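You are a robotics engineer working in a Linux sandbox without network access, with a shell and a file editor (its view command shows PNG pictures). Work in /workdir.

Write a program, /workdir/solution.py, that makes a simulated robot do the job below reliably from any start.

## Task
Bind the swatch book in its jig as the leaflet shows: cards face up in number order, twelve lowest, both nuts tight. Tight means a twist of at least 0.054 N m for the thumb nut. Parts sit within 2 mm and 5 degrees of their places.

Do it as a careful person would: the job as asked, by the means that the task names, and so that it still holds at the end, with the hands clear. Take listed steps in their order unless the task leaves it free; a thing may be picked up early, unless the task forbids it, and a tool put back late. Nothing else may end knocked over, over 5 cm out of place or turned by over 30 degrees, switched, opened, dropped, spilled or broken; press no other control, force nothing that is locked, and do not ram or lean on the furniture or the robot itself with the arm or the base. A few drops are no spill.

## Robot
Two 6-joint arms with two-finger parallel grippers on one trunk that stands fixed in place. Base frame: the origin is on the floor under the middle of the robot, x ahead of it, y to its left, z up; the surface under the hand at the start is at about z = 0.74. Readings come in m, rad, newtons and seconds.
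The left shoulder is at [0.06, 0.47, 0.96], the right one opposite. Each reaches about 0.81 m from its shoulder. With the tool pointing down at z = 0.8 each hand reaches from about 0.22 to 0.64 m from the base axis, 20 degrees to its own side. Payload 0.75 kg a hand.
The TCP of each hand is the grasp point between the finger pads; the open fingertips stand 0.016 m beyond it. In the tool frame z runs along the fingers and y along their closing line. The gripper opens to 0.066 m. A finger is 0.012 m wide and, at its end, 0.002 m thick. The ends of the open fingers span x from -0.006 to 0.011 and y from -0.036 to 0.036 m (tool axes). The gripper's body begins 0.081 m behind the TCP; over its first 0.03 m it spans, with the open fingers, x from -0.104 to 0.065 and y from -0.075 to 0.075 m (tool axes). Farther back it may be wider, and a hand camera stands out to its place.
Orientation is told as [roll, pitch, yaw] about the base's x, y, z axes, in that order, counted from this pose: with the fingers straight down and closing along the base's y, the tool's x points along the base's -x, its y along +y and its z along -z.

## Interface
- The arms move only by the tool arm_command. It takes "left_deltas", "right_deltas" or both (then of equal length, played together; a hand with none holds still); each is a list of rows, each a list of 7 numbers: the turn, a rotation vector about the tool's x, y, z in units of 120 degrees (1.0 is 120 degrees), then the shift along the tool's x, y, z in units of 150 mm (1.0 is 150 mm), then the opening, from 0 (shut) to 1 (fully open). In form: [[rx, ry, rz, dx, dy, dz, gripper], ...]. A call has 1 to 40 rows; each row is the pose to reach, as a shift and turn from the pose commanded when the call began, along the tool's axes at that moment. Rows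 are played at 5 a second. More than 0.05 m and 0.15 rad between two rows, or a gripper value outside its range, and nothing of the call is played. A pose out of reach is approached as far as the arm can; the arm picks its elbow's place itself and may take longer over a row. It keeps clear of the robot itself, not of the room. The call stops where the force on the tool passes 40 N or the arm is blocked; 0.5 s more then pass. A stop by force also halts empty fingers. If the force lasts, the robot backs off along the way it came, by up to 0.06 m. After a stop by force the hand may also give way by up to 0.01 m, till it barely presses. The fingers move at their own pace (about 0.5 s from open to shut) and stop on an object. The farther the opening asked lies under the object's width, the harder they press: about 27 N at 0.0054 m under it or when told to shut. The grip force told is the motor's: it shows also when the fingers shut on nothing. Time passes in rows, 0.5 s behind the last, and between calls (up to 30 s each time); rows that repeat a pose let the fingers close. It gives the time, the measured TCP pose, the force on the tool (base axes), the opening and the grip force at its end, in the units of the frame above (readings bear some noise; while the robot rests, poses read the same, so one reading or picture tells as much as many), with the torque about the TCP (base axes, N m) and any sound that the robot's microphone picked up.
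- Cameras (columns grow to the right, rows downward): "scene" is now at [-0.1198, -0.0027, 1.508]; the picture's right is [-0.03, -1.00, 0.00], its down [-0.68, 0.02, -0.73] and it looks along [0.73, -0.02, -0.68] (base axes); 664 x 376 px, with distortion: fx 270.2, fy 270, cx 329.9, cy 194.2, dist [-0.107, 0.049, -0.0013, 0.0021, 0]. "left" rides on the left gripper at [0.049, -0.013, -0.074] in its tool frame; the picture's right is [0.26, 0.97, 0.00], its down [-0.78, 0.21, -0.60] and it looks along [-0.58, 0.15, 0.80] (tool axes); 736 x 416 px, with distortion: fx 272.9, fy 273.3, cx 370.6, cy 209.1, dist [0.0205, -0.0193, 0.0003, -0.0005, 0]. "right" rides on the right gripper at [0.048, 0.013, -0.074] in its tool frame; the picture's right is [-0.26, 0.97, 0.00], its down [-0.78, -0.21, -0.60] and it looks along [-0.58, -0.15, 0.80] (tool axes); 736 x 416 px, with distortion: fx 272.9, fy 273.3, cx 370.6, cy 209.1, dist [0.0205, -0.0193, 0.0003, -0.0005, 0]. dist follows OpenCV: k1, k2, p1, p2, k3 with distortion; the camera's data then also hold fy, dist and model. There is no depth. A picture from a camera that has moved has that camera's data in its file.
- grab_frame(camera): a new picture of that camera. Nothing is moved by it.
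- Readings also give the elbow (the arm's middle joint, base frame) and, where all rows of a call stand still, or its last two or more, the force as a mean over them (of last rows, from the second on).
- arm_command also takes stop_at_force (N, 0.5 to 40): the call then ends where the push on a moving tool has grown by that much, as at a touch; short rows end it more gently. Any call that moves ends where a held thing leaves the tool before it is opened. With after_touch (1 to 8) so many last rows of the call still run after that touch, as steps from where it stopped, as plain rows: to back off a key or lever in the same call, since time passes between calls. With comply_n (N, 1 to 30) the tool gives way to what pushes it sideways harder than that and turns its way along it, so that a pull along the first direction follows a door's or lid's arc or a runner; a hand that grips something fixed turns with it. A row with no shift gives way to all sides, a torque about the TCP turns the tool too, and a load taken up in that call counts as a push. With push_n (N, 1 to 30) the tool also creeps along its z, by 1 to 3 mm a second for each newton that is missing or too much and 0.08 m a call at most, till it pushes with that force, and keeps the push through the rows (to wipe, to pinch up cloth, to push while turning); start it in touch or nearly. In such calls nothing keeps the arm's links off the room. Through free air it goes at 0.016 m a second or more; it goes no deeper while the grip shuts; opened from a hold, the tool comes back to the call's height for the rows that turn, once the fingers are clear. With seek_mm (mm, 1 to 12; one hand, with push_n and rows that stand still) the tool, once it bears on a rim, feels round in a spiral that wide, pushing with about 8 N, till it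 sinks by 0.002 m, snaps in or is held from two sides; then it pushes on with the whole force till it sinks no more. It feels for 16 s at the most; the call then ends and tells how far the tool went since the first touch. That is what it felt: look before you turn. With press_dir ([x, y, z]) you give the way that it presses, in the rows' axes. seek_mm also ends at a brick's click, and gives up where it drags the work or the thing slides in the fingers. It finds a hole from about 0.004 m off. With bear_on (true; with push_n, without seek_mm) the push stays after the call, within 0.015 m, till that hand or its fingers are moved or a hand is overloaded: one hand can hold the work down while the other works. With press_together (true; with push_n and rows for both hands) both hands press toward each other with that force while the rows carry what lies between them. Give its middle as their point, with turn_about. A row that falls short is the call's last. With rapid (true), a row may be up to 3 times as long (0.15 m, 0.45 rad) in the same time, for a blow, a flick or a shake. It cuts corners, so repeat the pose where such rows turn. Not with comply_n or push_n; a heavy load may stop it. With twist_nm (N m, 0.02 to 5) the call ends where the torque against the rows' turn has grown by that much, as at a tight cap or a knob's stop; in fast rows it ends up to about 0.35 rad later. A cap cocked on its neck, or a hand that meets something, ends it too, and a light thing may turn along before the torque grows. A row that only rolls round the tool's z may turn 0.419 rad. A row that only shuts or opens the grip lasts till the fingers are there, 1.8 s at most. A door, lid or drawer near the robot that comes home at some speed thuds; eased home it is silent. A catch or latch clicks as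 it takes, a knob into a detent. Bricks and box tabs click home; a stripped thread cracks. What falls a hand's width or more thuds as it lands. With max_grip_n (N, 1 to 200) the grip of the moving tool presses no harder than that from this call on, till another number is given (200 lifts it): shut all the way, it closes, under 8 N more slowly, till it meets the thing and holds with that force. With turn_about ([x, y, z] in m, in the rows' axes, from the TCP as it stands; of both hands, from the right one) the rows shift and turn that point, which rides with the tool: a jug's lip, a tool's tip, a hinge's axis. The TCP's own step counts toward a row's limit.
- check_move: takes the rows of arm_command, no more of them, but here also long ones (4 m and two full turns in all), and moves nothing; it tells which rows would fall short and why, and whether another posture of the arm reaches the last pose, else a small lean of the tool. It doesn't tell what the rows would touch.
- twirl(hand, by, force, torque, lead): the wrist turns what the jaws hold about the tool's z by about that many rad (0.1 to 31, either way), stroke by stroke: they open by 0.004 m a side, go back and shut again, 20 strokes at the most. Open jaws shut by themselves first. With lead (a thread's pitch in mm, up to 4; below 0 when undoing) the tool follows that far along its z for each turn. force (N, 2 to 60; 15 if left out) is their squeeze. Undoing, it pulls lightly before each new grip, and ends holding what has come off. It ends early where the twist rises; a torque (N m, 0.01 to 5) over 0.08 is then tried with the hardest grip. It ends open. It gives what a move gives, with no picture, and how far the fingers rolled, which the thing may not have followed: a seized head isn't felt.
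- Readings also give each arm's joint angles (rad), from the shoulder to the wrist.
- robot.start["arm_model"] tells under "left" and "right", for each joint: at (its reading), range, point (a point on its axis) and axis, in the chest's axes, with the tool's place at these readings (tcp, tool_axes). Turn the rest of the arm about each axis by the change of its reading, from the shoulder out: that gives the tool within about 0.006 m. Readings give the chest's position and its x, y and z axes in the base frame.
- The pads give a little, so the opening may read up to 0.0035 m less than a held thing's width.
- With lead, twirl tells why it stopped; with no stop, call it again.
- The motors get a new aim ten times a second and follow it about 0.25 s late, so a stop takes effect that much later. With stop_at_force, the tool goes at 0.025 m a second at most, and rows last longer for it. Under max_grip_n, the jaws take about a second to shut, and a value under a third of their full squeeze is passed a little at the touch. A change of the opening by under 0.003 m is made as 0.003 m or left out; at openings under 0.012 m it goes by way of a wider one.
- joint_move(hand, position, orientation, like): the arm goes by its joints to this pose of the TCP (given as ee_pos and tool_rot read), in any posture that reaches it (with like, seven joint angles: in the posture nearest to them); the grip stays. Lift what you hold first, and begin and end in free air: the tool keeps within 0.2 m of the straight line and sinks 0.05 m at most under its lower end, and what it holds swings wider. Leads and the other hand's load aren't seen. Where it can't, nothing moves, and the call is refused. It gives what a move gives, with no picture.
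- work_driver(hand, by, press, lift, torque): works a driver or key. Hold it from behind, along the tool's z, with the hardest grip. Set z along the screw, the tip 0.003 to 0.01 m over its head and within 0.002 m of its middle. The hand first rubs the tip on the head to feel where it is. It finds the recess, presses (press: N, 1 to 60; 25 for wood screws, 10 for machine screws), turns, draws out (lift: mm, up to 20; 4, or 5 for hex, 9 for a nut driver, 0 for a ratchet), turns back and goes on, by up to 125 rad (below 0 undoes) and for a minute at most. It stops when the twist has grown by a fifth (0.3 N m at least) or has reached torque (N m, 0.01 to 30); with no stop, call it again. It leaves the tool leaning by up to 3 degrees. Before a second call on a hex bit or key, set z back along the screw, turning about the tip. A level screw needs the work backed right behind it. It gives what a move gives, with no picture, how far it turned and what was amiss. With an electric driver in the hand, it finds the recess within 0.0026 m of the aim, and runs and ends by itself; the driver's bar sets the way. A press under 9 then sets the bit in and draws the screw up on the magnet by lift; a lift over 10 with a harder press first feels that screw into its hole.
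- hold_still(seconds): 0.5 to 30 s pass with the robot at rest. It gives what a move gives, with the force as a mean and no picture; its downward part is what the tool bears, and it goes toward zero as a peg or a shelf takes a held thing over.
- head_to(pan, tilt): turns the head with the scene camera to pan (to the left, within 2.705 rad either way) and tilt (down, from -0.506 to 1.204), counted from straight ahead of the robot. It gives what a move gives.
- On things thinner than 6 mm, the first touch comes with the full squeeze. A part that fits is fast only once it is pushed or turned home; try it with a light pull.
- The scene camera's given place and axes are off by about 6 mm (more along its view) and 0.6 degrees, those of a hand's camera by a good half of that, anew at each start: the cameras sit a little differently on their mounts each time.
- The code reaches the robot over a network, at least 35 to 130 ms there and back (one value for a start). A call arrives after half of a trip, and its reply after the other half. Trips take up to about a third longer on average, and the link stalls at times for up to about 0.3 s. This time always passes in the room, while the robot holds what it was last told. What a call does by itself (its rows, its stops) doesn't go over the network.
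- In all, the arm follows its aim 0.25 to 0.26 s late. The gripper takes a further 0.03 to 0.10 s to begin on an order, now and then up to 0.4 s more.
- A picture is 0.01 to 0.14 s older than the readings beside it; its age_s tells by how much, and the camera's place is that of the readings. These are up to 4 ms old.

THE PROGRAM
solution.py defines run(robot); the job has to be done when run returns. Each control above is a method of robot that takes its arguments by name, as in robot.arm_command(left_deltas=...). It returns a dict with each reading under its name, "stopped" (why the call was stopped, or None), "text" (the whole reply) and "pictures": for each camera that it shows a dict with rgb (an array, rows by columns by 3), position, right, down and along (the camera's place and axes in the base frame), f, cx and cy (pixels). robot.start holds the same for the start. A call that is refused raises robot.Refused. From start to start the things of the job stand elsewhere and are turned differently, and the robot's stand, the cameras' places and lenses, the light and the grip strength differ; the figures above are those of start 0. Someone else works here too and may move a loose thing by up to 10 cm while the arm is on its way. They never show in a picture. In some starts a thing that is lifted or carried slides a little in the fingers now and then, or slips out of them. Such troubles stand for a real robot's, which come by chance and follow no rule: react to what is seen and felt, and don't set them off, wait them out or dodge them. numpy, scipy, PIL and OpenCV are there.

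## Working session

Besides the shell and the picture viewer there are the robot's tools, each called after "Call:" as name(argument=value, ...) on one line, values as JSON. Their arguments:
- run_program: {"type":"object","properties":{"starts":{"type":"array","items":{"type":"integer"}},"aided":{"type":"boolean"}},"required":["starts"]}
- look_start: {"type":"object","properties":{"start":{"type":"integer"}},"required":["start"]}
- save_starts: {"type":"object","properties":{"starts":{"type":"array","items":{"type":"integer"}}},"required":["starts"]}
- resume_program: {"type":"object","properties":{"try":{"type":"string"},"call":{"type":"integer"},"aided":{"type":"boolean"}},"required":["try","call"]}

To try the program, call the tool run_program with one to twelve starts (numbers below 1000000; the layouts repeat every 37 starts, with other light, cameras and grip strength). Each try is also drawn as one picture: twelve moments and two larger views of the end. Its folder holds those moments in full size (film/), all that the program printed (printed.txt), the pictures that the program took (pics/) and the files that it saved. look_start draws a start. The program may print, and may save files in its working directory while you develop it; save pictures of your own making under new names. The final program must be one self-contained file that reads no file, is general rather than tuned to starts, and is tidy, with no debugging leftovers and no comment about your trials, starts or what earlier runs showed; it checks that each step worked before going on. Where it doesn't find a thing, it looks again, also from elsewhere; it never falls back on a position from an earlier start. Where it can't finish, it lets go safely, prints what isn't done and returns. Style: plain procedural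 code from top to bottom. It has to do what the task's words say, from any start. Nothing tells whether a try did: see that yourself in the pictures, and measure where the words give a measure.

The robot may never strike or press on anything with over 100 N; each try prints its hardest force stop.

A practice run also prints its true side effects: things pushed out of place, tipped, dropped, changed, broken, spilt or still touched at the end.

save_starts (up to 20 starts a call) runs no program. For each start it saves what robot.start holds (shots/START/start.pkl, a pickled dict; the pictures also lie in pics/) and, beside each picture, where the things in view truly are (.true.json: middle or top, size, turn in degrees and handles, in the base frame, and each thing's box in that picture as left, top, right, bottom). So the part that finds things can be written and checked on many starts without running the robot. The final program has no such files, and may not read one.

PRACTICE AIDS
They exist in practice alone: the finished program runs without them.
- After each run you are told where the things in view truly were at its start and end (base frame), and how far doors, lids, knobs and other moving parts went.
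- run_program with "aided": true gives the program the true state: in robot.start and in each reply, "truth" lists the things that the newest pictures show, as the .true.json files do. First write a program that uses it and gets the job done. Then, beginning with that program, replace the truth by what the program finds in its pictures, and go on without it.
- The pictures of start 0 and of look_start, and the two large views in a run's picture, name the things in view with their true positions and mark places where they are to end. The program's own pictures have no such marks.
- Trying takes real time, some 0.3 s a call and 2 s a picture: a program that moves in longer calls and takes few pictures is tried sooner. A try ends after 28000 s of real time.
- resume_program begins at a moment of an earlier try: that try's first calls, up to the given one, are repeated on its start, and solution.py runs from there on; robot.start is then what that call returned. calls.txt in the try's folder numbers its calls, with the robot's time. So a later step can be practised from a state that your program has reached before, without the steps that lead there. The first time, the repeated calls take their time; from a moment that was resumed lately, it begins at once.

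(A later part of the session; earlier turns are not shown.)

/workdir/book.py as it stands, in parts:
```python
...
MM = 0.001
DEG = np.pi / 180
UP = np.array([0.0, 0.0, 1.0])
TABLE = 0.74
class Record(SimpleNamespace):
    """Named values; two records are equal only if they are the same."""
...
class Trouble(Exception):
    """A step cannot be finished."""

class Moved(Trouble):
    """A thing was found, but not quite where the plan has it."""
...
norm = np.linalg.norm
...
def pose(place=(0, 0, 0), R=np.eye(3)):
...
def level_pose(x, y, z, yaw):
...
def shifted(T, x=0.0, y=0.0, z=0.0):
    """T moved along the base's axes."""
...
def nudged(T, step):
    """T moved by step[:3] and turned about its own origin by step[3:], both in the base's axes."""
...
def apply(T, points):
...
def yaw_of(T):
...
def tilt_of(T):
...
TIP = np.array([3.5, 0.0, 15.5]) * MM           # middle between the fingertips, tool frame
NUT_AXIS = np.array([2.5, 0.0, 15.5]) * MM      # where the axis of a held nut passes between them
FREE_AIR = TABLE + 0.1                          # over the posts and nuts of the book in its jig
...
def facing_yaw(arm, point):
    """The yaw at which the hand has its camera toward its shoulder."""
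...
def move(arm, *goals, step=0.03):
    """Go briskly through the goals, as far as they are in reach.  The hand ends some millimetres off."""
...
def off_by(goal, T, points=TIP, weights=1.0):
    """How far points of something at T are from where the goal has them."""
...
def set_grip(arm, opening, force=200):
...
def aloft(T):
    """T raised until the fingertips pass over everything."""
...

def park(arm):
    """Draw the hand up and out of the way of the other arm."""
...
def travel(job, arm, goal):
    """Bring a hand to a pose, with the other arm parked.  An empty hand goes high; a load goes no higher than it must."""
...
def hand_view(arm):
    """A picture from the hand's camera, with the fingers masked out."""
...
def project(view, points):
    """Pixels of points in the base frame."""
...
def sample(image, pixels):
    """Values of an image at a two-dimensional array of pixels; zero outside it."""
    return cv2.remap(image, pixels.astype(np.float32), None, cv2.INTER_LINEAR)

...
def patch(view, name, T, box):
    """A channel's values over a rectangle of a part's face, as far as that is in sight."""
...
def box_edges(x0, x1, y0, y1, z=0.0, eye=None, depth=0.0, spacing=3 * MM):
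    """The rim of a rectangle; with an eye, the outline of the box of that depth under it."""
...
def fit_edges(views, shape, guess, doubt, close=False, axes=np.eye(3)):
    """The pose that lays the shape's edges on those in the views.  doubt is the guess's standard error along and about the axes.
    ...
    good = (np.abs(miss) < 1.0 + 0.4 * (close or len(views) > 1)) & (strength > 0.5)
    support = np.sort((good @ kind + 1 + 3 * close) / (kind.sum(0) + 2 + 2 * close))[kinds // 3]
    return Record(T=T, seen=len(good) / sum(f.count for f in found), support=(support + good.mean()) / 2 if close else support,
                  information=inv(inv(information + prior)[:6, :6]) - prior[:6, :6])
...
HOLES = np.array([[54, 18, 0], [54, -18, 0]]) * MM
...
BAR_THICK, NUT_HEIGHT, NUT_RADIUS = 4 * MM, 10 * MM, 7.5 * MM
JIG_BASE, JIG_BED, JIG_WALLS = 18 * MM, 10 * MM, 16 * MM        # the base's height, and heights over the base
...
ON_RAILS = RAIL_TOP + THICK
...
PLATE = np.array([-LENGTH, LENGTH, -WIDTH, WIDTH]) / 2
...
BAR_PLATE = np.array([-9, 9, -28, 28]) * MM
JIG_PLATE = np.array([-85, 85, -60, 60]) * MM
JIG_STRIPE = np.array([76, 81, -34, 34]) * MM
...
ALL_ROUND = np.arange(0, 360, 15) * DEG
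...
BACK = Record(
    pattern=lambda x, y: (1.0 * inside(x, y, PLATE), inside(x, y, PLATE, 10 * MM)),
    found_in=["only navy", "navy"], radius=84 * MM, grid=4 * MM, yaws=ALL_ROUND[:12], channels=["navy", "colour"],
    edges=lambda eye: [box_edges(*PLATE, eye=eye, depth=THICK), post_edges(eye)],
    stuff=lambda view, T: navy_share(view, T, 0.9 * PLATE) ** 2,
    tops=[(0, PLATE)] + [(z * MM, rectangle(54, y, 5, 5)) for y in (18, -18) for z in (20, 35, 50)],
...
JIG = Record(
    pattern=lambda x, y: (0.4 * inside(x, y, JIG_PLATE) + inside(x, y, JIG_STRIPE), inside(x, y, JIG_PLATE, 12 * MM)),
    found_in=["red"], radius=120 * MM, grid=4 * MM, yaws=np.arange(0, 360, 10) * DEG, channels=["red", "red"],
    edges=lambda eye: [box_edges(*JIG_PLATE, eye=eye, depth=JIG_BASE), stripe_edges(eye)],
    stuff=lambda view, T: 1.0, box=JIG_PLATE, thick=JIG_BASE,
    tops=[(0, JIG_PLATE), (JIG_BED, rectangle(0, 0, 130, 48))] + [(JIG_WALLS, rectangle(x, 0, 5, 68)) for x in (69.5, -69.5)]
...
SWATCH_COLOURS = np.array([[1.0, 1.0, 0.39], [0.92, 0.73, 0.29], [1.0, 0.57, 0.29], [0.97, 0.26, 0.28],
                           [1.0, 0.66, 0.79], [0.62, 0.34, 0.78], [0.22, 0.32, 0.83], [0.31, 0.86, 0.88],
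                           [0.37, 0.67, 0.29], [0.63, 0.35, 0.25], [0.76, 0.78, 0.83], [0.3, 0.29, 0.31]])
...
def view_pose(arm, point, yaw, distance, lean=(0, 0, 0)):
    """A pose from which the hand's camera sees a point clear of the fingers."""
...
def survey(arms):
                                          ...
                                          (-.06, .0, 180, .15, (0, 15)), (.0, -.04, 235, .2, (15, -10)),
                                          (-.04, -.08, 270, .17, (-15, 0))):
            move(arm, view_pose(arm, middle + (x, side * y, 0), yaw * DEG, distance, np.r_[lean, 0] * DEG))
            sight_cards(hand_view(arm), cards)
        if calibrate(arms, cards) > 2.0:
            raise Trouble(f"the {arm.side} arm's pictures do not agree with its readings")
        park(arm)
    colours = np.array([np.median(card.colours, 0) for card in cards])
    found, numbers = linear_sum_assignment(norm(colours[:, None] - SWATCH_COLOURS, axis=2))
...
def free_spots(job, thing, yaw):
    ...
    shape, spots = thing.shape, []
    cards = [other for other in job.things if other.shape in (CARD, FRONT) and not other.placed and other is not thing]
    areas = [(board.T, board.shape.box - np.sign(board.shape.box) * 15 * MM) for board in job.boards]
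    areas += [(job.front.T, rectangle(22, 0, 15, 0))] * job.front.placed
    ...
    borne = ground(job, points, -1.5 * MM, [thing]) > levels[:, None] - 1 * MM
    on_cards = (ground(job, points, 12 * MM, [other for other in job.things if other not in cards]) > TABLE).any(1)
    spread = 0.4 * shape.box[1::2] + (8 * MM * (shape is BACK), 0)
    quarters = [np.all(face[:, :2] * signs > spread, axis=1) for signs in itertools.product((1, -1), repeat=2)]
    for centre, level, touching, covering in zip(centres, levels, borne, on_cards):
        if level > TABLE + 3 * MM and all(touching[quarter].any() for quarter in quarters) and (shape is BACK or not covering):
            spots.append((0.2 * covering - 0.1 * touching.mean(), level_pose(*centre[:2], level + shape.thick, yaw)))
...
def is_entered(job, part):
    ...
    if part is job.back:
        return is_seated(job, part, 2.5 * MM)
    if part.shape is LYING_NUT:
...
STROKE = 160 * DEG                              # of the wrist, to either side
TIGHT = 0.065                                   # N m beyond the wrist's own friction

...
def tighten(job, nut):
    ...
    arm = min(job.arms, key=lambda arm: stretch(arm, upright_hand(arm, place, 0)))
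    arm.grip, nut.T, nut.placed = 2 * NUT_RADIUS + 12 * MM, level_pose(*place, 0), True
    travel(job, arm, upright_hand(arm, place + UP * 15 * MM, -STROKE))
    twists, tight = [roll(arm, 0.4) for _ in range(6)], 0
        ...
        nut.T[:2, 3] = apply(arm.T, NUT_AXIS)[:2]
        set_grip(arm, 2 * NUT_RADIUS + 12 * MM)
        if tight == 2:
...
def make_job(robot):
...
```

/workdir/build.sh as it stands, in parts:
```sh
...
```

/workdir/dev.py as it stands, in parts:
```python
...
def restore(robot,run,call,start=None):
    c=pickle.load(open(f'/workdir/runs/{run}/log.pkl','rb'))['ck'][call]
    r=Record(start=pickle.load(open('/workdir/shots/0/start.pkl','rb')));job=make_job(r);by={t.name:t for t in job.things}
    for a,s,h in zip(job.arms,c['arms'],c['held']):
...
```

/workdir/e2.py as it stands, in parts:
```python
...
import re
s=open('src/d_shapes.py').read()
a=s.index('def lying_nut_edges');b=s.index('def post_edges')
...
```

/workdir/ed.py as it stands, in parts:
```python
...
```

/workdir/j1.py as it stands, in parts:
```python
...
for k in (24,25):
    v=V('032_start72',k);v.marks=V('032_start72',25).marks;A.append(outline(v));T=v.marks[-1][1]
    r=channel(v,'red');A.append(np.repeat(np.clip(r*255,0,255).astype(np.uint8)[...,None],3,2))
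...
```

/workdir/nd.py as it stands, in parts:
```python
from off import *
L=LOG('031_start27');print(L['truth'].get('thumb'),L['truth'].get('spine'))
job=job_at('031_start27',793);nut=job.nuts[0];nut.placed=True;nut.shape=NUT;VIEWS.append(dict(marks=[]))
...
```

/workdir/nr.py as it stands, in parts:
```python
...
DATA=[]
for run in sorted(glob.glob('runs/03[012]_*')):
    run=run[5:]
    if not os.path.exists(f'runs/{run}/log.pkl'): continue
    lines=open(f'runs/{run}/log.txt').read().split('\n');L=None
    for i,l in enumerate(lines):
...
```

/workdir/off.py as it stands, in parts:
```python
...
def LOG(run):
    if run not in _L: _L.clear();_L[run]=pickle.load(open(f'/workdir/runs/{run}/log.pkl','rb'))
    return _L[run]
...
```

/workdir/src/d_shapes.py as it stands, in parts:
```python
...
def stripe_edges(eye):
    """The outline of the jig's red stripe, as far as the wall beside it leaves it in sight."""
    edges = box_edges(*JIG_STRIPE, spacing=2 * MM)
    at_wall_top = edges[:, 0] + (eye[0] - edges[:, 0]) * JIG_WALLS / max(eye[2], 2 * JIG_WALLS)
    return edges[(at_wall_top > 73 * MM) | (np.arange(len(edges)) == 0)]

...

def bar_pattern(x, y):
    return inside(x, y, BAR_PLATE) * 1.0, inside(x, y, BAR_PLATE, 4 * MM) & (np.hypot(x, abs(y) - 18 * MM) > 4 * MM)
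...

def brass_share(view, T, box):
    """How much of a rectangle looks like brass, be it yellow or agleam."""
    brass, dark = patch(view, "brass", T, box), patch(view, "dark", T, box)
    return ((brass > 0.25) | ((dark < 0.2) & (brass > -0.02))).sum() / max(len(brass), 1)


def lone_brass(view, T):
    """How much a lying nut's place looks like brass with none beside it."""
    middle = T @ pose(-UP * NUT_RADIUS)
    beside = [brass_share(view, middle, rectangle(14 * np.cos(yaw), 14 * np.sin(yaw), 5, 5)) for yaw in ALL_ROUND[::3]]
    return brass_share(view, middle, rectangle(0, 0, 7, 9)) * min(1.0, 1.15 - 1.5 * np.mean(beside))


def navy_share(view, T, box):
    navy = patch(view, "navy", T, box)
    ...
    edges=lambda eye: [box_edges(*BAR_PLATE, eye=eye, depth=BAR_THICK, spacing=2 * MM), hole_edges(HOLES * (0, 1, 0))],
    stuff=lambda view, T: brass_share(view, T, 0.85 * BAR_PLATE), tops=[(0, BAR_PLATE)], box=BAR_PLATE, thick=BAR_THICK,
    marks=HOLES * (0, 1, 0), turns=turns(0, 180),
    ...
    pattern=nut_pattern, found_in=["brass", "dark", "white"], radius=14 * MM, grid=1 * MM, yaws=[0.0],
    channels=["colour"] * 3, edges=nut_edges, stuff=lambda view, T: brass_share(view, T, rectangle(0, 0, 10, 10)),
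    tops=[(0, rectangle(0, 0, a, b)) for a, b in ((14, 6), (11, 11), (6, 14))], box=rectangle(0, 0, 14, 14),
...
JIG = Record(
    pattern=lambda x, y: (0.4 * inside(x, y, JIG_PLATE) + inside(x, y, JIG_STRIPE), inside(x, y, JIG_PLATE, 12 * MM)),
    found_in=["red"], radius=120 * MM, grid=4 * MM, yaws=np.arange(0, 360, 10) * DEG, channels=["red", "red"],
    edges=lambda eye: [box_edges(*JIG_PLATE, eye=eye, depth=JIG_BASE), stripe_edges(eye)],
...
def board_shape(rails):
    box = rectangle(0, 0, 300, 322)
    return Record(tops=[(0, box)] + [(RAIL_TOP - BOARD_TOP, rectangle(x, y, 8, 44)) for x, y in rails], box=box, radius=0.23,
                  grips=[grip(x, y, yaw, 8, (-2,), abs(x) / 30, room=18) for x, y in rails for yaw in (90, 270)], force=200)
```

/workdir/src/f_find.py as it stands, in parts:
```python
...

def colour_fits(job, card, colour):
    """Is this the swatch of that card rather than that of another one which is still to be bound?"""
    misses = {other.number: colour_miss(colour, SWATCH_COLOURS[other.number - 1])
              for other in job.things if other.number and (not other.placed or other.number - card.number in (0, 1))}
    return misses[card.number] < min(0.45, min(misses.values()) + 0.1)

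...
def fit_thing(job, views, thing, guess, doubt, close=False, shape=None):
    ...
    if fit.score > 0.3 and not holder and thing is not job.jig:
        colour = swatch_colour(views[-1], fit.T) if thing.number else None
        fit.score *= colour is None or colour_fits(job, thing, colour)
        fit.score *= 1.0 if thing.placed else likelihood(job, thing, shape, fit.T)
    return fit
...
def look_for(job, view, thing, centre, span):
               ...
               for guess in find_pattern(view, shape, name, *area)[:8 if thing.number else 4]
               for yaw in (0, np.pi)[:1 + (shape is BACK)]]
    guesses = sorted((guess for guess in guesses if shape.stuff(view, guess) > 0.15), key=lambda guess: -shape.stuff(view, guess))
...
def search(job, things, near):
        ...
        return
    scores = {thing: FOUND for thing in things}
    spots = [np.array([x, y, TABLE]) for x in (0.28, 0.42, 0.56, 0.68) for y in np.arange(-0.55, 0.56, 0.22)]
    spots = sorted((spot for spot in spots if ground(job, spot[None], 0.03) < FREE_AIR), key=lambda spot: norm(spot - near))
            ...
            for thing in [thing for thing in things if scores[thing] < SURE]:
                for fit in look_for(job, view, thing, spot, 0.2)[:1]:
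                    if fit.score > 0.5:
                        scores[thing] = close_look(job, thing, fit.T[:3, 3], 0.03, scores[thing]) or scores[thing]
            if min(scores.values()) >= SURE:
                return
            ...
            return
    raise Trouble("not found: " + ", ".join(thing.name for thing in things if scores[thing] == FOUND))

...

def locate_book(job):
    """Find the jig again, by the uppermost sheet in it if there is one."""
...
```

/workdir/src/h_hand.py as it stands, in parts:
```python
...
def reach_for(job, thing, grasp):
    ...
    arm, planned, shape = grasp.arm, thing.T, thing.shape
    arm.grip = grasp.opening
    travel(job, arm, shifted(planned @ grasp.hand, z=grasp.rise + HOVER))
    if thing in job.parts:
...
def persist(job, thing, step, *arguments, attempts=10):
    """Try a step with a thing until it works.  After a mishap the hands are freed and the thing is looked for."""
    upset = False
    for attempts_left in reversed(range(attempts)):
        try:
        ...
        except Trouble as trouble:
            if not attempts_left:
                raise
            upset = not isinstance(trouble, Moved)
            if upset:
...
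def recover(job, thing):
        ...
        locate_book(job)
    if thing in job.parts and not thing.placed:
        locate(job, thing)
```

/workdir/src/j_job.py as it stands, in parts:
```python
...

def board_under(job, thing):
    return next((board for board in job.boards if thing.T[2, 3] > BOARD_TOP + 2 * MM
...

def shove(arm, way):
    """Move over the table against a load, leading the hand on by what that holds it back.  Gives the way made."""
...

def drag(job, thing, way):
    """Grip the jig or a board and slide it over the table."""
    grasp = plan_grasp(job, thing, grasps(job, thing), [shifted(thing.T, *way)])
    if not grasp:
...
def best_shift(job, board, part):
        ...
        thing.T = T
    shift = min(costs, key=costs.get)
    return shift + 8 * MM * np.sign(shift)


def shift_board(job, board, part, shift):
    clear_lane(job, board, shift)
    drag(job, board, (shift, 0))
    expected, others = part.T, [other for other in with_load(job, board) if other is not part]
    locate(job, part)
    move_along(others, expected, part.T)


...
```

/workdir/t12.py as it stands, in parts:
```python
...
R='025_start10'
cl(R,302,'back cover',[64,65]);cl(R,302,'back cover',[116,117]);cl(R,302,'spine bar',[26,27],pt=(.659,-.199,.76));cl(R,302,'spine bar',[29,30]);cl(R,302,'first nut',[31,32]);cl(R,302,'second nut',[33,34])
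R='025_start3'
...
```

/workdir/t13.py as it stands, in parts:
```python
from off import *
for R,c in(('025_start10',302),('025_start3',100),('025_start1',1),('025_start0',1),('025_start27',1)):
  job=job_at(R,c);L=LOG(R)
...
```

```bash
cd /workdir; cp -r src src_v3; python - <<'E'
from ed import sub
# 1 opening changes only aloft
sub('b','''def park(arm):''','''def choose_opening(arm, opening):
    """Set the opening for the next moves, once the fingers are clear of whatever is still between them."""
    if abs(opening - arm.grip) > 1 * MM and apply(arm.T, TIP)[2] < FREE_AIR - 5 * MM:
        move(arm, aloft(arm.T))
    arm.grip = opening


def park(arm):''')
sub('h','''    arm.grip = grasp.opening
    travel''','''    choose_opening(arm, grasp.opening)
    travel''')
sub('i','''    arm.grip, nut.T, nut.placed = 2 * NUT_RADIUS + 12 * MM, level_pose(*place, 0), True
''','''    nut.T, nut.placed = level_pose(*place, 0), True
    if norm(apply(arm.T, NUT_AXIS) - place) > 0.03:
        choose_opening(arm, NUT_OPENING)
    arm.grip = NUT_OPENING
''')
sub('i','''        set_grip(arm, 2 * NUT_RADIUS + 12 * MM)''','''        set_grip(arm, NUT_OPENING)''')
sub('i','''TIGHT = 0.065 ''','''NUT_OPENING = 2 * NUT_RADIUS + 12 * MM
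TIGHT = 0.065 ''')
sub('i','''        return is_seated(job, part, 2.5 * MM)''','''        return is_seated(job, part, 2.5 * MM) and tilt_of(part.T) < 1.2 * DEG''')
# 2 jig
sub('d','''    edges = box_edges(*JIG_STRIPE, spacing=2 * MM)
    at_wall_top = edges[:, 0] + (eye[0] - edges[:, 0]) * JIG_WALLS / max(eye[2], 2 * JIG_WALLS)
    return edges[(at_wall_top > 73 * MM) | (np.arange(len(edges)) == 0)]''','''    edges, share = box_edges(*JIG_STRIPE, spacing=2 * MM), JIG_WALLS / max(eye[2], 2 * JIG_WALLS)
    shown_from = (73 * MM - eye[0] * share) / (1 - share)
    return edges[(edges[:, 0] > shown_from) & (shown_from < JIG_STRIPE[1] - 1.5 * MM)]''')
sub('d','''def bar_pattern(x, y):''','''def jig_pattern(x, y):
    return 0.4 * inside(x, y, JIG_PLATE) + inside(x, y, JIG_STRIPE), inside(x, y, JIG_PLATE, 12 * MM) & ~inside(x, y, PLATE, 4 * MM)


def bar_pattern(x, y):''')
sub('d','''    pattern=lambda x, y: (0.4 * inside(x, y, JIG_PLATE) + inside(x, y, JIG_STRIPE), inside(x, y, JIG_PLATE, 12 * MM)),
    found_in=["red"], radius''','''    pattern=jig_pattern, found_in=["red"], radius''')
sub('c','''    return cv2.remap(image, pixels.astype(np.float32), None, cv2.INTER_LINEAR)''','''    if not pixels.size:
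        return np.zeros(pixels.shape[:2] + image.shape[2:])
    return cv2.remap(image, pixels.astype(np.float32), None, cv2.INTER_LINEAR)''')
sub('c','''    support = np.sort((good @ kind + 1 + 3 * close) / (kind.sum(0) + 2 + 2 * close))[kinds // 3]
    return Record(T=T, seen=len(good) / sum(f.count for f in found), support=(support + good.mean()) / 2 if close else support,''',
'''    counts = np.reshape([f.count for f in found], (-1, kinds)).sum(0)
    support = np.sort(((good @ kind + 1 + 3 * close) / (kind.sum(0) + 2 + 2 * close))[counts > 0])[kinds // 3]
    return Record(T=T, seen=len(good) / counts.sum(), support=(support + good.mean()) / 2 if close else support,''')
sub('f','''[:1 + (shape is BACK)]]''','''[:1 + (shape in (BACK, JIG))]]''')
# 3 common view
sub('e','''                                          (-.04, -.08, 270, .17, (-15, 0))):
            move(arm, view_pose(arm, middle + (x, side * y, 0), yaw * DEG, distance, np.r_[lean, 0] * DEG))
            sight_cards(hand_view(arm), cards)
''','''                                          (-.04, -.08, 270, .17, (-15, 0))):
            move(arm, view_pose(arm, middle + (x, side * y, 0), yaw * DEG, distance, np.r_[lean, 0] * DEG))
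            sight_cards(hand_view(arm), cards)
        for beyond, yaw in ((0.36, 180), (0.42, 180 - side * 45)):      # cards that the other arm sees too
            move(arm, view_pose(arm, (middle[0] - 0.05, middle[1] - side * beyond, ON_RAILS), yaw * DEG, 0.25))
            sight_cards(hand_view(arm), cards)
''')
# 6 colour
sub('f','''        colour = swatch_colour(views[-1], fit.T) if thing.number else None
        fit.score *= colour is None or colour_fits(job, thing, colour)
''','''        fit.score *= not thing.number or is_that_card(job, views, thing, fit.T)
''')
sub('f','''def colour_fits(job, card, colour):
    """Is this the swatch of that card rather than that of another one which is still to be bound?"""
    misses = {other.number: colour_miss(colour, SWATCH_COLOURS[other.number - 1])
              for other in job.things if other.number and (not other.placed or other.number - card.number in (0, 1))}
''','''def is_that_card(job, views, card, T):
    """Is the swatch at a pose that of this card rather than of another one that lies open?  If it is hidden, the place tells."""
    colours = [colour for view in views if (colour := swatch_colour(view, T)) is not None]
    if not colours:
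        return card.T is not None and off_by(T, card.T, HOLES) < 0.03
    misses = {other.number: colour_miss(np.mean(colours, 0), SWATCH_COLOURS[other.number - 1])
              for other in job.cards if not other.placed or other.number - card.number in (0, 1)}
''')
# 7 nut stuff
sub('d','''def brass_share(view, T, box):
    """How much of a rectangle looks like brass, be it yellow or agleam."""
    brass, dark = patch(view, "brass", T, box), patch(view, "dark", T, box)
    return ((brass > 0.25) | ((dark < 0.2) & (brass > -0.02))).sum() / max(len(brass), 1)


def lone_brass(view, T):
    """How much a lying nut's place looks like brass with none beside it."""
    middle = T @ pose(-UP * NUT_RADIUS)
    beside = [brass_share(view, middle, rectangle(14 * np.cos(yaw), 14 * np.sin(yaw), 5, 5)) for yaw in ALL_ROUND[::3]]
    return brass_share(view, middle, rectangle(0, 0, 7, 9)) * min(1.0, 1.15 - 1.5 * np.mean(beside))
''','''def brass_shares(view, T, box):
    """How much of a rectangle is yellow like brass, and how much is white like its gleam."""
    brass, dark = patch(view, "brass", T, box), patch(view, "dark", T, box)
    return np.array([(brass > 0.25).sum(), ((dark < 0.25) & (brass > -0.02) & (brass <= 0.25)).sum()]) / max(len(brass), 1)


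def shares_beside(view, T):
    return np.mean([brass_shares(view, T, rectangle(14 * np.cos(yaw), 14 * np.sin(yaw), 5, 5)) for yaw in ALL_ROUND[::3]], 0)


def nut_brass(view, T):
    """How much a nut's face looks like brass; white counts only where there is none beside it."""
    yellow, white = brass_shares(view, T, rectangle(0, 0, 10, 10))
    return yellow + (white and white * np.clip(1.3 - 3 * shares_beside(view, T)[1], 0, 1))


def lone_brass(view, T):
    """How much a lying nut's place looks like brass with none beside it."""
    middle = T @ pose(-UP * NUT_RADIUS)
    return brass_shares(view, middle, rectangle(0, 0, 7, 9)).sum() * min(1.0, 1.15 - 1.5 * shares_beside(view, middle).sum())
''')
sub('d','stuff=lambda view, T: brass_share(view, T, 0.85 * BAR_PLATE),','stuff=lambda view, T: brass_shares(view, T, 0.85 * BAR_PLATE).sum(),')
sub('d','stuff=lambda view, T: brass_share(view, T, rectangle(0, 0, 10, 10)),','stuff=nut_brass,')
sub('d','(dark < 0.25) & (brass > -0.02)','(dark < 0.2) & (brass > -0.02)')
E
sh build.sh; cat > nf.py <<'E'
from off import *
for run,call,ks,name in(('032_start47',433,(128,129),'second nut'),('032_start45',179,(67,68),'first nut')):
    job=job_at(run,call);t=job.by[name]
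    for k in ks:
        v=V(run,k);T=V(run,ks[-1]).marks[-1][1]
        print(run,k,brass_shares(v,T,rectangle(0,0,10,10)),shares_beside(v,T),nut_brass(v,T),'dark beside',np.percentile(patch(v,'dark',T,rectangle(0,0,30,30)),[10,30,50]))
E
python nf.py; python nz.py 032_start45 40 3 68; cp pics/m.png pics/a.png
```

```text
032_start47 128 [0.   0.86] [0.   0.24] 0.4935329861111111 dark beside [0.06 0.13 0.17]
032_start47 129 [0.   0.41] [0.   0.31] 0.15623914930555557 dark beside [0.06 0.17 0.26]
032_start45 67 [0.   0.78] [0.   0.11] 0.7582104690675813 dark beside [0.05 0.16 0.28]
032_start45 68 [0.   0.34] [0.   0.37] 0.0642035590277778 dark beside [0.11 0.22 0.35]
```

```bash
cd /workdir; cat > nf2.py <<'E'
from off import *
import re,glob
rows=[];ims=[]
for run in sorted(glob.glob('runs/03[012]_*')+glob.glob('runs/025_*')):
    run=run[5:]
    if not os.path.exists(f'runs/{run}/log.pkl'): continue
    for l in open(f'runs/{run}/log.txt'):
        m=re.search(r' v(\d+)\] (sight|close) \w+ nut (True|0\.[789]|1\.0)',l)
        if not m or 'LYING' in l: continue
        k=int(m[1]);T=V(run,k).marks[-1][1]
        for j in [k]+[k-1]*(m[2]=='close'):
            v=V(run,j);y,w=brass_shares(v,T,rectangle(0,0,10,10))
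            if y<.6:
                face=patch(v,'white',T,rectangle(0,0,10,10));bes=np.concatenate([patch(v,'white',T,rectangle(14*np.cos(a),14*np.sin(a),5,5)) for a in ALL_ROUND[::3]])
                if not len(face) or not len(bes): continue
                u=np.clip(project(v,T[:3,3]).round().astype(int),30,(706,386));im=cv2.resize(v.rgb[u[1]-30:u[1]+30,u[0]-30:u[0]+30].astype(np.uint8),(150,150),interpolation=cv2.INTER_CUBIC)
                cv2.putText(im,f'{y:.1f} {w:.1f} {np.median(face):.2f}/{np.percentile(bes,80):.2f}',(2,12),0,.42,(255,0,255),1);cv2.putText(im,f'{run[9:]} {j} {m[2][0]}',(2,146),0,.42,(255,0,255),1);ims.append(im)
            rows.append(y)
print(len(rows),len(ims));grid(ims[:60],10,'pics/m.png')
E
python nf2.py
```

```text
160 16
```

View /workdir/pics/m.png

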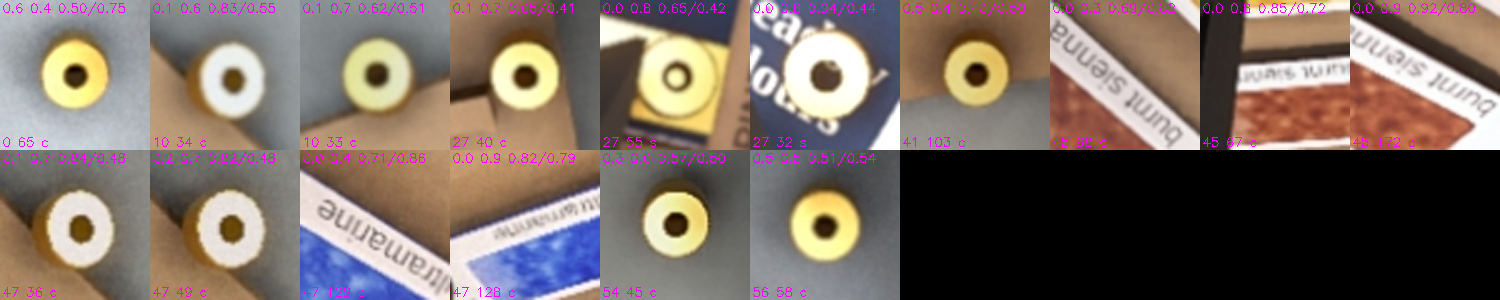

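```bash
cd /workdir; python - <<'E'
from ed import sub
import re
s=open('src/d_shapes.py').read()
a=s.index('def brass_shares');b=s.index('def navy_share')
s=s[:a]+'''def brass_share(view, T, box, least_white=0.0):
    """How much of a rectangle looks like brass, be it yellow or agleam."""
    brass, dark, white = (patch(view, name, T, box) for name in ("brass", "dark", "white"))
    agleam = (dark < 0.2) & (brass > np.where(white > least_white, -0.02, 0.1))
    return ((brass > 0.25) | agleam).sum() / max(len(brass), 1)


def nut_brass(view, T):
    """How much a nut's face looks like brass; a white gleam must outshine what is around it."""
    around = patch(view, "white", T, rectangle(0, 0, 44, 44))
    return brass_share(view, T, rectangle(0, 0, 10, 10), np.percentile(np.r_[around, 0], 75) + 0.18)


def lone_brass(view, T):
    """How much a lying nut's place looks like brass with none beside it."""
    middle = T @ pose(-UP * NUT_RADIUS)
    beside = [brass_share(view, middle, rectangle(14 * np.cos(yaw), 14 * np.sin(yaw), 5, 5)) for yaw in ALL_ROUND[::3]]
    return brass_share(view, middle, rectangle(0, 0, 7, 9), 1.0) * min(1.0, 1.15 - 1.5 * np.mean(beside))


'''+s[b:]
s=s.replace('brass_shares(view, T, 0.85 * BAR_PLATE).sum()','brass_share(view, T, 0.85 * BAR_PLATE)')
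open('src/d_shapes.py','w').write(s)
# board fit
sub('d','''    return Record(tops=[(0, box)] + [(RAIL_TOP - BOARD_TOP, rectangle(x, y, 8, 44)) for x, y in rails], box=box, radius=0.23,
''','''    return Record(tops=[(0, box)] + [(RAIL_TOP - BOARD_TOP, rectangle(x, y, 8, 44)) for x, y in rails], box=box, radius=0.23,
                  channels=["red"], edges=lambda eye: [box_edges(*box, eye=eye, depth=BOARD_TOP - TABLE, spacing=6 * MM)],
''')
s=open('src/j_job.py').read()
a=s.index('def board_under');b=s.index('def shove')
moved=s[a:b];open('src/j_job.py','w').write(s[:a]+s[b:])
sub('f','''def locate_book(job):''',moved+'''def locate_board(job, board):
    """Measure a board anew by its outline; what lies on it has gone along."""
    arm, middle = nearer_arm(job, board.T[:3, 3]), board.T[:3, 3]
    travel(job, arm, view_pose(arm, middle, facing_yaw(arm, middle), 0.33))
    view, doubt = hand_view(arm), np.r_[[15 * MM] * 2, 0.5 * MM, [0.2 * DEG] * 2, 4 * DEG]
    fits = [fit_edges([view], board.shape, shifted(board.T, x, y), doubt, True)
            for x, y in itertools.product((0, 0.02, -0.02), repeat=2)]
    fit = max(fits, key=lambda fit: fit.support * fit.seen)
    if fit.support > 0.6 and fit.seen > 0.4:
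        move_along(with_load(job, board), board.T, fit.T)


def locate_book(job):''')
sub('h','''    if thing in job.parts and not thing.placed:
        locate(job, thing)''','''    if thing in job.parts and not thing.placed:
        if not board_under(job, thing) is None:
            locate_board(job, board_under(job, thing))
        locate(job, thing)''')
sub('h','''        if not board_under(job, thing) is None:
            locate_board(job, board_under(job, thing))
''','''        locate_board(job, min(job.boards, key=lambda board: off_by(board.T, thing.T)))
''')
sub('j','''    clear_lane(job, board, shift)
    drag(job, board, (shift, 0))
    expected, others = part.T, [other for other in with_load(job, board) if other is not part]
    locate(job, part)
    move_along(others, expected, part.T)
''','''    clear_lane(job, board, shift)
    locate_board(job, board)
    drag(job, board, (shift, 0))
    locate_board(job, board)
''')
sub('j','def shift_board(job, board, part, shift):','def shift_board(job, board, shift):')
sub('j','shift_board(job, board, part, shift)\n','shift_board(job, board, shift)\n')
sub('j','''        else:
            drag(job, thing, way)
''','''        else:
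            locate_board(job, thing)
            drag(job, thing, (job.homes[thing] - thing.T)[:2, 3])
''')
sub('j','''    shift = min(costs, key=costs.get)
    return shift + 8 * MM * np.sign(shift)''','''    shift = min(costs, key=costs.get)
    shift += 8 * MM * np.sign(shift)
    return shift if shift and plan_grasp(job, board, grasps(job, board), [shifted(board.T, x=shift)]) else 0.0''')
# free spots
sub('g','''    on_cards = (ground(job, points, 12 * MM, [other for other in job.things if other not in cards]) > TABLE).any(1)
''','''    on_cards, crowded = ((ground(job, points, margin, [other for other in job.things if other not in others]) > TABLE).any(1)
                         for margin, others in ((12 * MM, sheets), (16 * MM, small)))
''')
sub('g','''    cards = [other for other in job.things if other.shape in (CARD, FRONT) and not other.placed and other is not thing]
''','''    loose = [other for other in job.parts if not other.placed and other is not thing]
    sheets, small = ([other for other in loose if (other.shape in (CARD, FRONT)) == flat] for flat in (True, False))
''')
sub('g','''    for centre, level, touching, covering in zip(centres, levels, borne, on_cards):
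        if level > TABLE + 3 * MM and all(touching[quarter].any() for quarter in quarters) and (shape is BACK or not covering):''','''    free = (levels > TABLE + 3 * MM) & ~crowded & (~on_cards | (shape is BACK))
    for centre, level, touching, covering in zip(centres[free], levels[free], borne[free], on_cards[free]):
        if all(touching[quarter].any() for quarter in quarters):''')
sub('g','np.sign(board.shape.box) * 15 * MM','np.sign(board.shape.box) * 19 * MM')
# search budget
sub('a','''class Moved(Trouble):''','''class Lost(Trouble):
    """A thing is nowhere on the table."""


class Moved(Trouble):''')
sub('f','''    raise Trouble("not found: "''','''    raise Lost("not found: "''')
sub('f','''    scores = {thing: FOUND for thing in things}
''','''    scores, examined = {thing: FOUND for thing in things}, []
''')
sub('f','''                for fit in look_for(job, view, thing, spot, 0.2)[:1]:
                    if fit.score > 0.5:
                        scores[thing] = close_look(job, thing, fit.T[:3, 3], 0.03, scores[thing]) or scores[thing]
''','''                for fit in look_for(job, view, thing, spot, 0.2):
                    if fit.score > 0.5 and not any(fit.shape is old.shape and off_by(fit.T, old.T, np.zeros(3)) < 15 * MM
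                                                   and fit.score < old.score + 0.1 for old in examined):
                        examined.append(fit)
                        scores[thing] = close_look(job, thing, fit.T[:3, 3], 0.03, scores[thing]) or scores[thing]
                        break
''')
sub('h','''    upset = False
    for attempts_left in reversed(range(attempts)):''','''    upset, losses = False, 0
    for attempts_left in reversed(range(attempts)):''')
sub('h','''            if not attempts_left:
                raise
''','''            losses += isinstance(trouble, Lost)
            if not attempts_left or losses == 2:
                raise
''')
E
sh build.sh; cat > nf3.py <<'E'
from off import *
for run,ks in(('032_start47',(128,129)),('032_start45',(67,68)),('032_start47',(36,49)),('032_start54',(45,)),('032_start56',(58,)),('025_start10',(33,34)),('031_start27',(55,)),('031_start27',(32,))):
    print(run,[round(nut_brass(V(run,k),V(run,k if k in(36,49) and V(run,k).marks else ks[-1]).marks[-1][1]),2) for k in ks])
import time
for run,call,ks in(('032_start47',244,(19,32,84,85,128)),('032_start45',1585,(705,710)),('032_start54',200,(3,12,13)),('032_start61',200,(2,3,12,13,14))):
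    for k in ks:
        job=job_at(run,call);v=V(run,k);b=min(job.boards,key=lambda b:off_by(b.T,v.T));was=b.T;dev.EF.clear();t=time.time()
        replay(job,run,[k],book.locate_board,b);print(run,k,b.name,'d',(b.T-was)[:2,3]*1e3,round((yaw_of(b.T)-yaw_of(was))/DEG,1),[(round(f.support,2),round(f.seen,2)) for f in dev.EF[:3]],round(time.time()-t,1))
E
python nf3.py
```

```text
032_start47 [np.float64(0.0), np.float64(0.0)]
032_start45 [np.float64(0.0), np.float64(0.0)]
032_start47 [np.float64(0.83), np.float64(0.81)]
032_start54 [np.float64(0.88)]
032_start56 [np.float64(0.93)]
025_start10 [np.float64(0.69), np.float64(0.68)]
031_start27 [np.float64(0.9)]
031_start27 [np.float64(0.66)]
032_start47 19 right board d [ 1.84 -0.46] 1.1 [(np.float64(0.12), np.float64(0.43)), (np.float64(0.05), np.float64(0.4)), (np.float64(0.29), np.float64(0.37))] 0.1
032_start47 32 right board d [0. 0.] 0.0 [(np.float64(0.12), np.float64(0.44)), (np.float64(0.18), np.float64(0.34)), (np.float64(0.29), np.float64(0.4))] 0.1
032_start47 84 right board d [0. 0.] 0.0 [(np.float64(0.1), np.float64(0.27)), (np.float64(0.18), np.float64(0.26)), (np.float64(0.25), np.float64(0.34))] 0.1
032_start47 85 right board d [0. 0.] 0.0 [(np.float64(0.56), np.float64(0.27)), (np.float64(0.89), np.float64(0.26)), (np.float64(0.15), np.float64(0.25))] 0.1
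032_start47 128 right board d [0. 0.] 0.0 [(np.float64(0.2), np.float64(0.63)), (np.float64(0.2), np.float64(0.59)), (np.float64(0.11), np.float64(0.6))] 0.1
032_start45 705 right board d [ 0.56 -0.26] -0.3 [(np.float64(0.41), np.float64(0.45)), (np.float64(0.5), np.float64(0.42)), (np.float64(0.55), np.float64(0.4))] 0.1
032_start45 710 right board d [0. 0.] 0.0 [(np.float64(0.03), np.float64(0.28)), (np.float64(0.14), np.float64(0.13)), (np.float64(0.83), np.float64(0.16))] 0.1
032_start54 3 left board d [-8.3   6.41] 1.0 [(np.float64(0.39), np.float64(0.82)), (np.float64(0.15), np.float64(0.83)), (np.float64(0.72), np.float64(0.83))] 0.1
032_start54 12 right board d [-27.08  16.19] 3.9 [(np.float64(0.56), np.float64(0.57)), (np.float64(0.13), np.float64(0.63)), (np.float64(0.2), np.float64(0.51))] 0.1
032_start54 13 right board d [ 1.17 10.78] 3.8 [(np.float64(0.82), np.float64(0.82)), (np.float64(0.48), np.float64(0.83)), (np.float64(0.51), np.float64(0.82))] 0.1
032_start61 2 left board d [-34.17 -10.57] 0.7 [(np.float64(0.17), np.float64(0.69)), (np.float64(0.56), np.float64(0.65)), (np.float64(0.74), np.float64(0.51))] 0.1
032_start61 3 left board d [-0.17 -4.65] -0.4 [(np.float64(0.06), np.float64(0.85)), (np.float64(0.47), np.float64(0.85)), (np.float64(0.41), np.float64(0.86))] 0.1
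032_start61 12 right board d [4.54 9.37] -4.8 [(np.float64(0.7), np.float64(0.58)), (np.float64(0.19), np.float64(0.67)), (np.float64(0.53), np.float64(0.54))] 0.1
032_start61 13 right board d [ -1.91 -20.78] -4.6 [(np.float64(0.45), np.float64(0.77)), (np.float64(0.82), np.float64(0.79)), (np.float64(0.22), np.float64(0.8))] 0.1
032_start61 14 right board d [2.6  0.96] -0.2 [(np.float64(0.28), np.float64(0.56)), (np.float64(0.28), np.float64(0.55)), (np.float64(0.8), np.float64(0.52))] 0.1
```

```bash
cd /workdir; cat > nf4.py <<'E'
from off import *
rng=np.random.default_rng(0)
for run in('032_start47','032_start54','032_start61','032_start58','032_start41','032_start56'):
    n=0
    for k in range(22,50):
        job=job_at(run,0);v=V(run,k);b=min(job.boards,key=lambda b:off_by(b.T,v.T));T0=b.T
        f=fit_edges([v],b.shape,T0,LEVEL,True)
        if v.T[2,3]<.96 or f.seen<.55 or n>2: continue
        n+=1;out=[]
        for t in range(5):
            b.T=nudged(T0,np.r_[rng.uniform(-.022,.022,2),0,0,0,rng.uniform(-3,3)*DEG]);replay(job,run,[k],book.locate_board,b);out.append(off_by(b.T,T0,corners_of(Record(box=b.shape.box,thick=0)))*1e3)
        print(run,k,b.name[0],f'z{v.T[2,3]-TABLE:.2f} sup {f.support:.2f} seen {f.seen:.2f}',np.round(out))
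E
python nf4.py
```

```text
032_start47 30 r z0.24 sup 0.86 seen 0.80 [1. 1. 1. 1. 1.]
032_start47 42 r z0.24 sup 0.79 seen 0.61 [1. 1. 1. 1. 1.]
032_start47 47 r z0.24 sup 0.64 seen 0.65 [1. 1. 1. 1. 1.]
032_start54 34 r z0.25 sup 0.70 seen 0.68 [1. 1. 1. 1. 1.]
032_start61 41 r z0.25 sup 0.65 seen 0.55 [1. 0. 0. 0. 0.]
032_start58 34 r z0.25 sup 0.82 seen 0.65 [1. 1. 1. 1. 1.]
032_start41 43 r z0.25 sup 0.72 seen 0.58 [1. 1. 1. 1. 1.]
032_start56 26 l z0.26 sup 0.81 seen 0.57 [1. 1. 1. 1. 1.]
032_start56 38 r z0.25 sup 0.89 seen 0.60 [3. 3. 3. 3. 3.]
```

```bash
cd /workdir; python - <<'E'
from ed import sub
sub('f','if fit.support > 0.6 and fit.seen > 0.4:','if fit.support > 0.55 and fit.seen > 0.4:')
E
sh build.sh; head -8 runs/032_start72/log.txt | cut -c1-150; cat > nf5.py <<'E'
from off import *
for run,kss,p in(('032_start72',((23,24),(26,27)),(.535,-.04,.758)),('032_start54',((51,52),(53,54),(23,24)),(.39,0,.758)),('032_start61',((23,24),),(.43,.01,.758))):
    for ks in kss:
        if LOG(run)['ck']: job=job_at(run,0)
        job=make_job(Record(start=pickle.load(open('shots/0/start.pkl','rb'))))
        r,_=replay(job,run,ks,book.close_look,job.jig,np.array(p),.04);print(run,ks,round(r,2),r and desc(job.jig.T))
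E
python nf5.py; cat dry.py
```

```text
[54 92s r91 v25] close jig 0.00 s0.67/0.67/0.78 [ 0.54 -0.04  0.76]  true [535. -40.  17.] y90.0 t0
[68 124s r114 v30] close jig 0.00 s0.67/0.67/0.79 [ 0.54 -0.04  0.76]  true [535. -40.  17.] y90.0 t0
[76 143s r128 v33] close jig 0.00 s0.67/0.67/0.80 [ 0.54 -0.04  0.76]  true [535. -40.  17.] y90.0 t0
[132 242s r206 v56] close jig 0.00 s0.67/0.67/0.78 [ 0.54 -0.04  0.76]  true [535. -40.  17.] y90.0 t0
[159 301s r246 v67] close jig 0.00 s0.39/0.39/0.80 [0.48 0.34 0.76]  true [535. -40.  17.] y90.0 t0
[187 351s r282 v79] TROUBLE not found: jig; trying again
[187 351s r282 v79] CHECKPOINT upset real 282s
[240 441s r366 v105] close jig 0.00 s0.67/0.67/0.79 [ 0.54 -0.04  0.76]  true [535. -40.  17.] y90.0 t0
032_start72 (23, 24) 0.94 [535.05 -41.71  18.43] y89.9 t0.1
032_start72 (26, 27) 0.0 0.0
032_start54 (51, 52) 0.95 [397.6   18.24  17.91] y91.0 t0.2
032_start54 (53, 54) 0.99 [397.78  18.09  17.62] y91.1 t0.1
032_start54 (23, 24) 0.95 [397.42  19.03  17.51] y91.2 t0.3
032_start61 (23, 24) 1.0 [427.6   10.07  18.39] y-89.7 t0.3
# kinematic dry run of the planner on true layouts
import sys,json,pickle,time
import book
from book import *
from dev import NAMES
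import importlib;importlib.reload(book)
from book import *
def true_job(s,rng):
    job=make_job(Record(start=pickle.load(open(f'shots/{s}/start.pkl','rb'))));tr={}
    for c in('left','right','scene'): tr.update({t['name'].split()[0]:t for t in json.load(open(f'shots/{s}/pics/000_{c}.true.json'))['things']})
    P=lambda t,z:level_pose(*t['centre'][:2],z,np.radians(t['yaw']+180))
    ref=None
    for c in job.cards+[job.front]:
        t=tr.get(NAMES[c.number-1] if c.number else 'front')
        c.T=P(t,ON_RAILS) if t else None
    if any(c.T is None for c in job.cards+[job.front]) or 'back' not in tr or 'spine' not in tr: return None
    job.jig.T=P(tr['binding'],TABLE+JIG_BASE);jy=job.jig.T[1,3]
    for b,side in zip(job.boards,(1,-1)): b.T=board_pose([c.T for c in job.cards if side*(c.T[1,3]-jy)>0])
    job.boards[1].T=board_pose([c.T for c in job.cards+[job.front] if c.T[1,3]<jy]) if 0 else job.boards[1].T
    job.leaflet.T=level_pose(job.jig.T[0,3]+.19,jy,TABLE,np.pi/2)
    t=tr['back'];job.back.T=P(t,t['foot_top_z'][0]+.003+.065*np.sin(np.radians(t['tilt'])))
    t=tr['spine'];job.bar.T=P(t,t['centre'][2]+.002)
    for n in job.nuts:
        while 1:
            T=level_pose(*job.boards[1].T[:2,3]+rng.uniform(-.22,.22,2),0,0);g=ground(job,apply(T,footprint(NUT)),.002)
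            if np.ptp(g)<1e-3 and g.max()<ON_RAILS+.001 and T[0,3]>.27 and T[1,3]>-.6: break
        n.T=shifted(T,z=g.max()+.01)
    return job
EV=[]
from builtins import print
def ev(t,g,k=''): EV.append(f"{k}{t.name.replace('card ','').split()[0][:3]}{g.arm.side[0].upper()}"+(f'({g.total:.0f})' if g.total>3 else ''))
def pick(job,t,g):
    if t.shape is not CARD or g.total>3: ev(t,g)
    g.arm.held,g.arm.in_hand,g.arm.grasp=t,inv(g.hand),g;t.T=None
def set_down(job,arm,spot): arm.held.T,arm.held=spot,None;EV[-1]='~'+EV[-1]
def insert(job,arm,k): arm.held.T=seats(job,arm.held)[k];arm.held=None
def start_nut(job,arm):
    h=upright_hand(arm,seats(job,arm.held)[0][:3,3],-140*DEG)
    if strain(arm,h,.025)>3: EV.append(f'NUTSTRAIN{strain(arm,h,.025):.0f}')
    arm.held.T=shifted(seats(job,arm.held)[0],z=-.007);arm.held=None
def take_hold(job,t,g): ev(t,g,'>');g.arm.T=t.T@g.hand
def shove(arm,way): EV[-1]+=f'{way[0]*1e3:.0f}';return np.array(way)
def reach_for(job,t,g): ev(t,g,'>>')
for n in'pick set_down insert start_nut take_hold shove reach_for'.split(): setattr(book,n,globals()[n])
for n in'tighten square_book locate locate_book let_go move recover'.split(): setattr(book,n,lambda *a,**k:None)
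book.print=lambda *a:None
if __name__=='__main__':
  for s in map(int,sys.argv[1:]) if sys.argv[1:] else range(37):
    job=true_job(s,np.random.default_rng(s));EV.clear();t0=time.time()
    if not job: print(s,'incomplete truth');continue
    try:
        persist(job,job.jig,book.draw_jig,attempts=2)
        for p in job.parts: persist(job,p,book.fit_part,p,attempts=4)
        for t in job.homes: book.push_back(job,t)
    except Trouble as e: EV.append('FAIL '+str(e))
    print(s,f'{time.time()-t0:.0f}s',' '.join(EV),flush=True)
```

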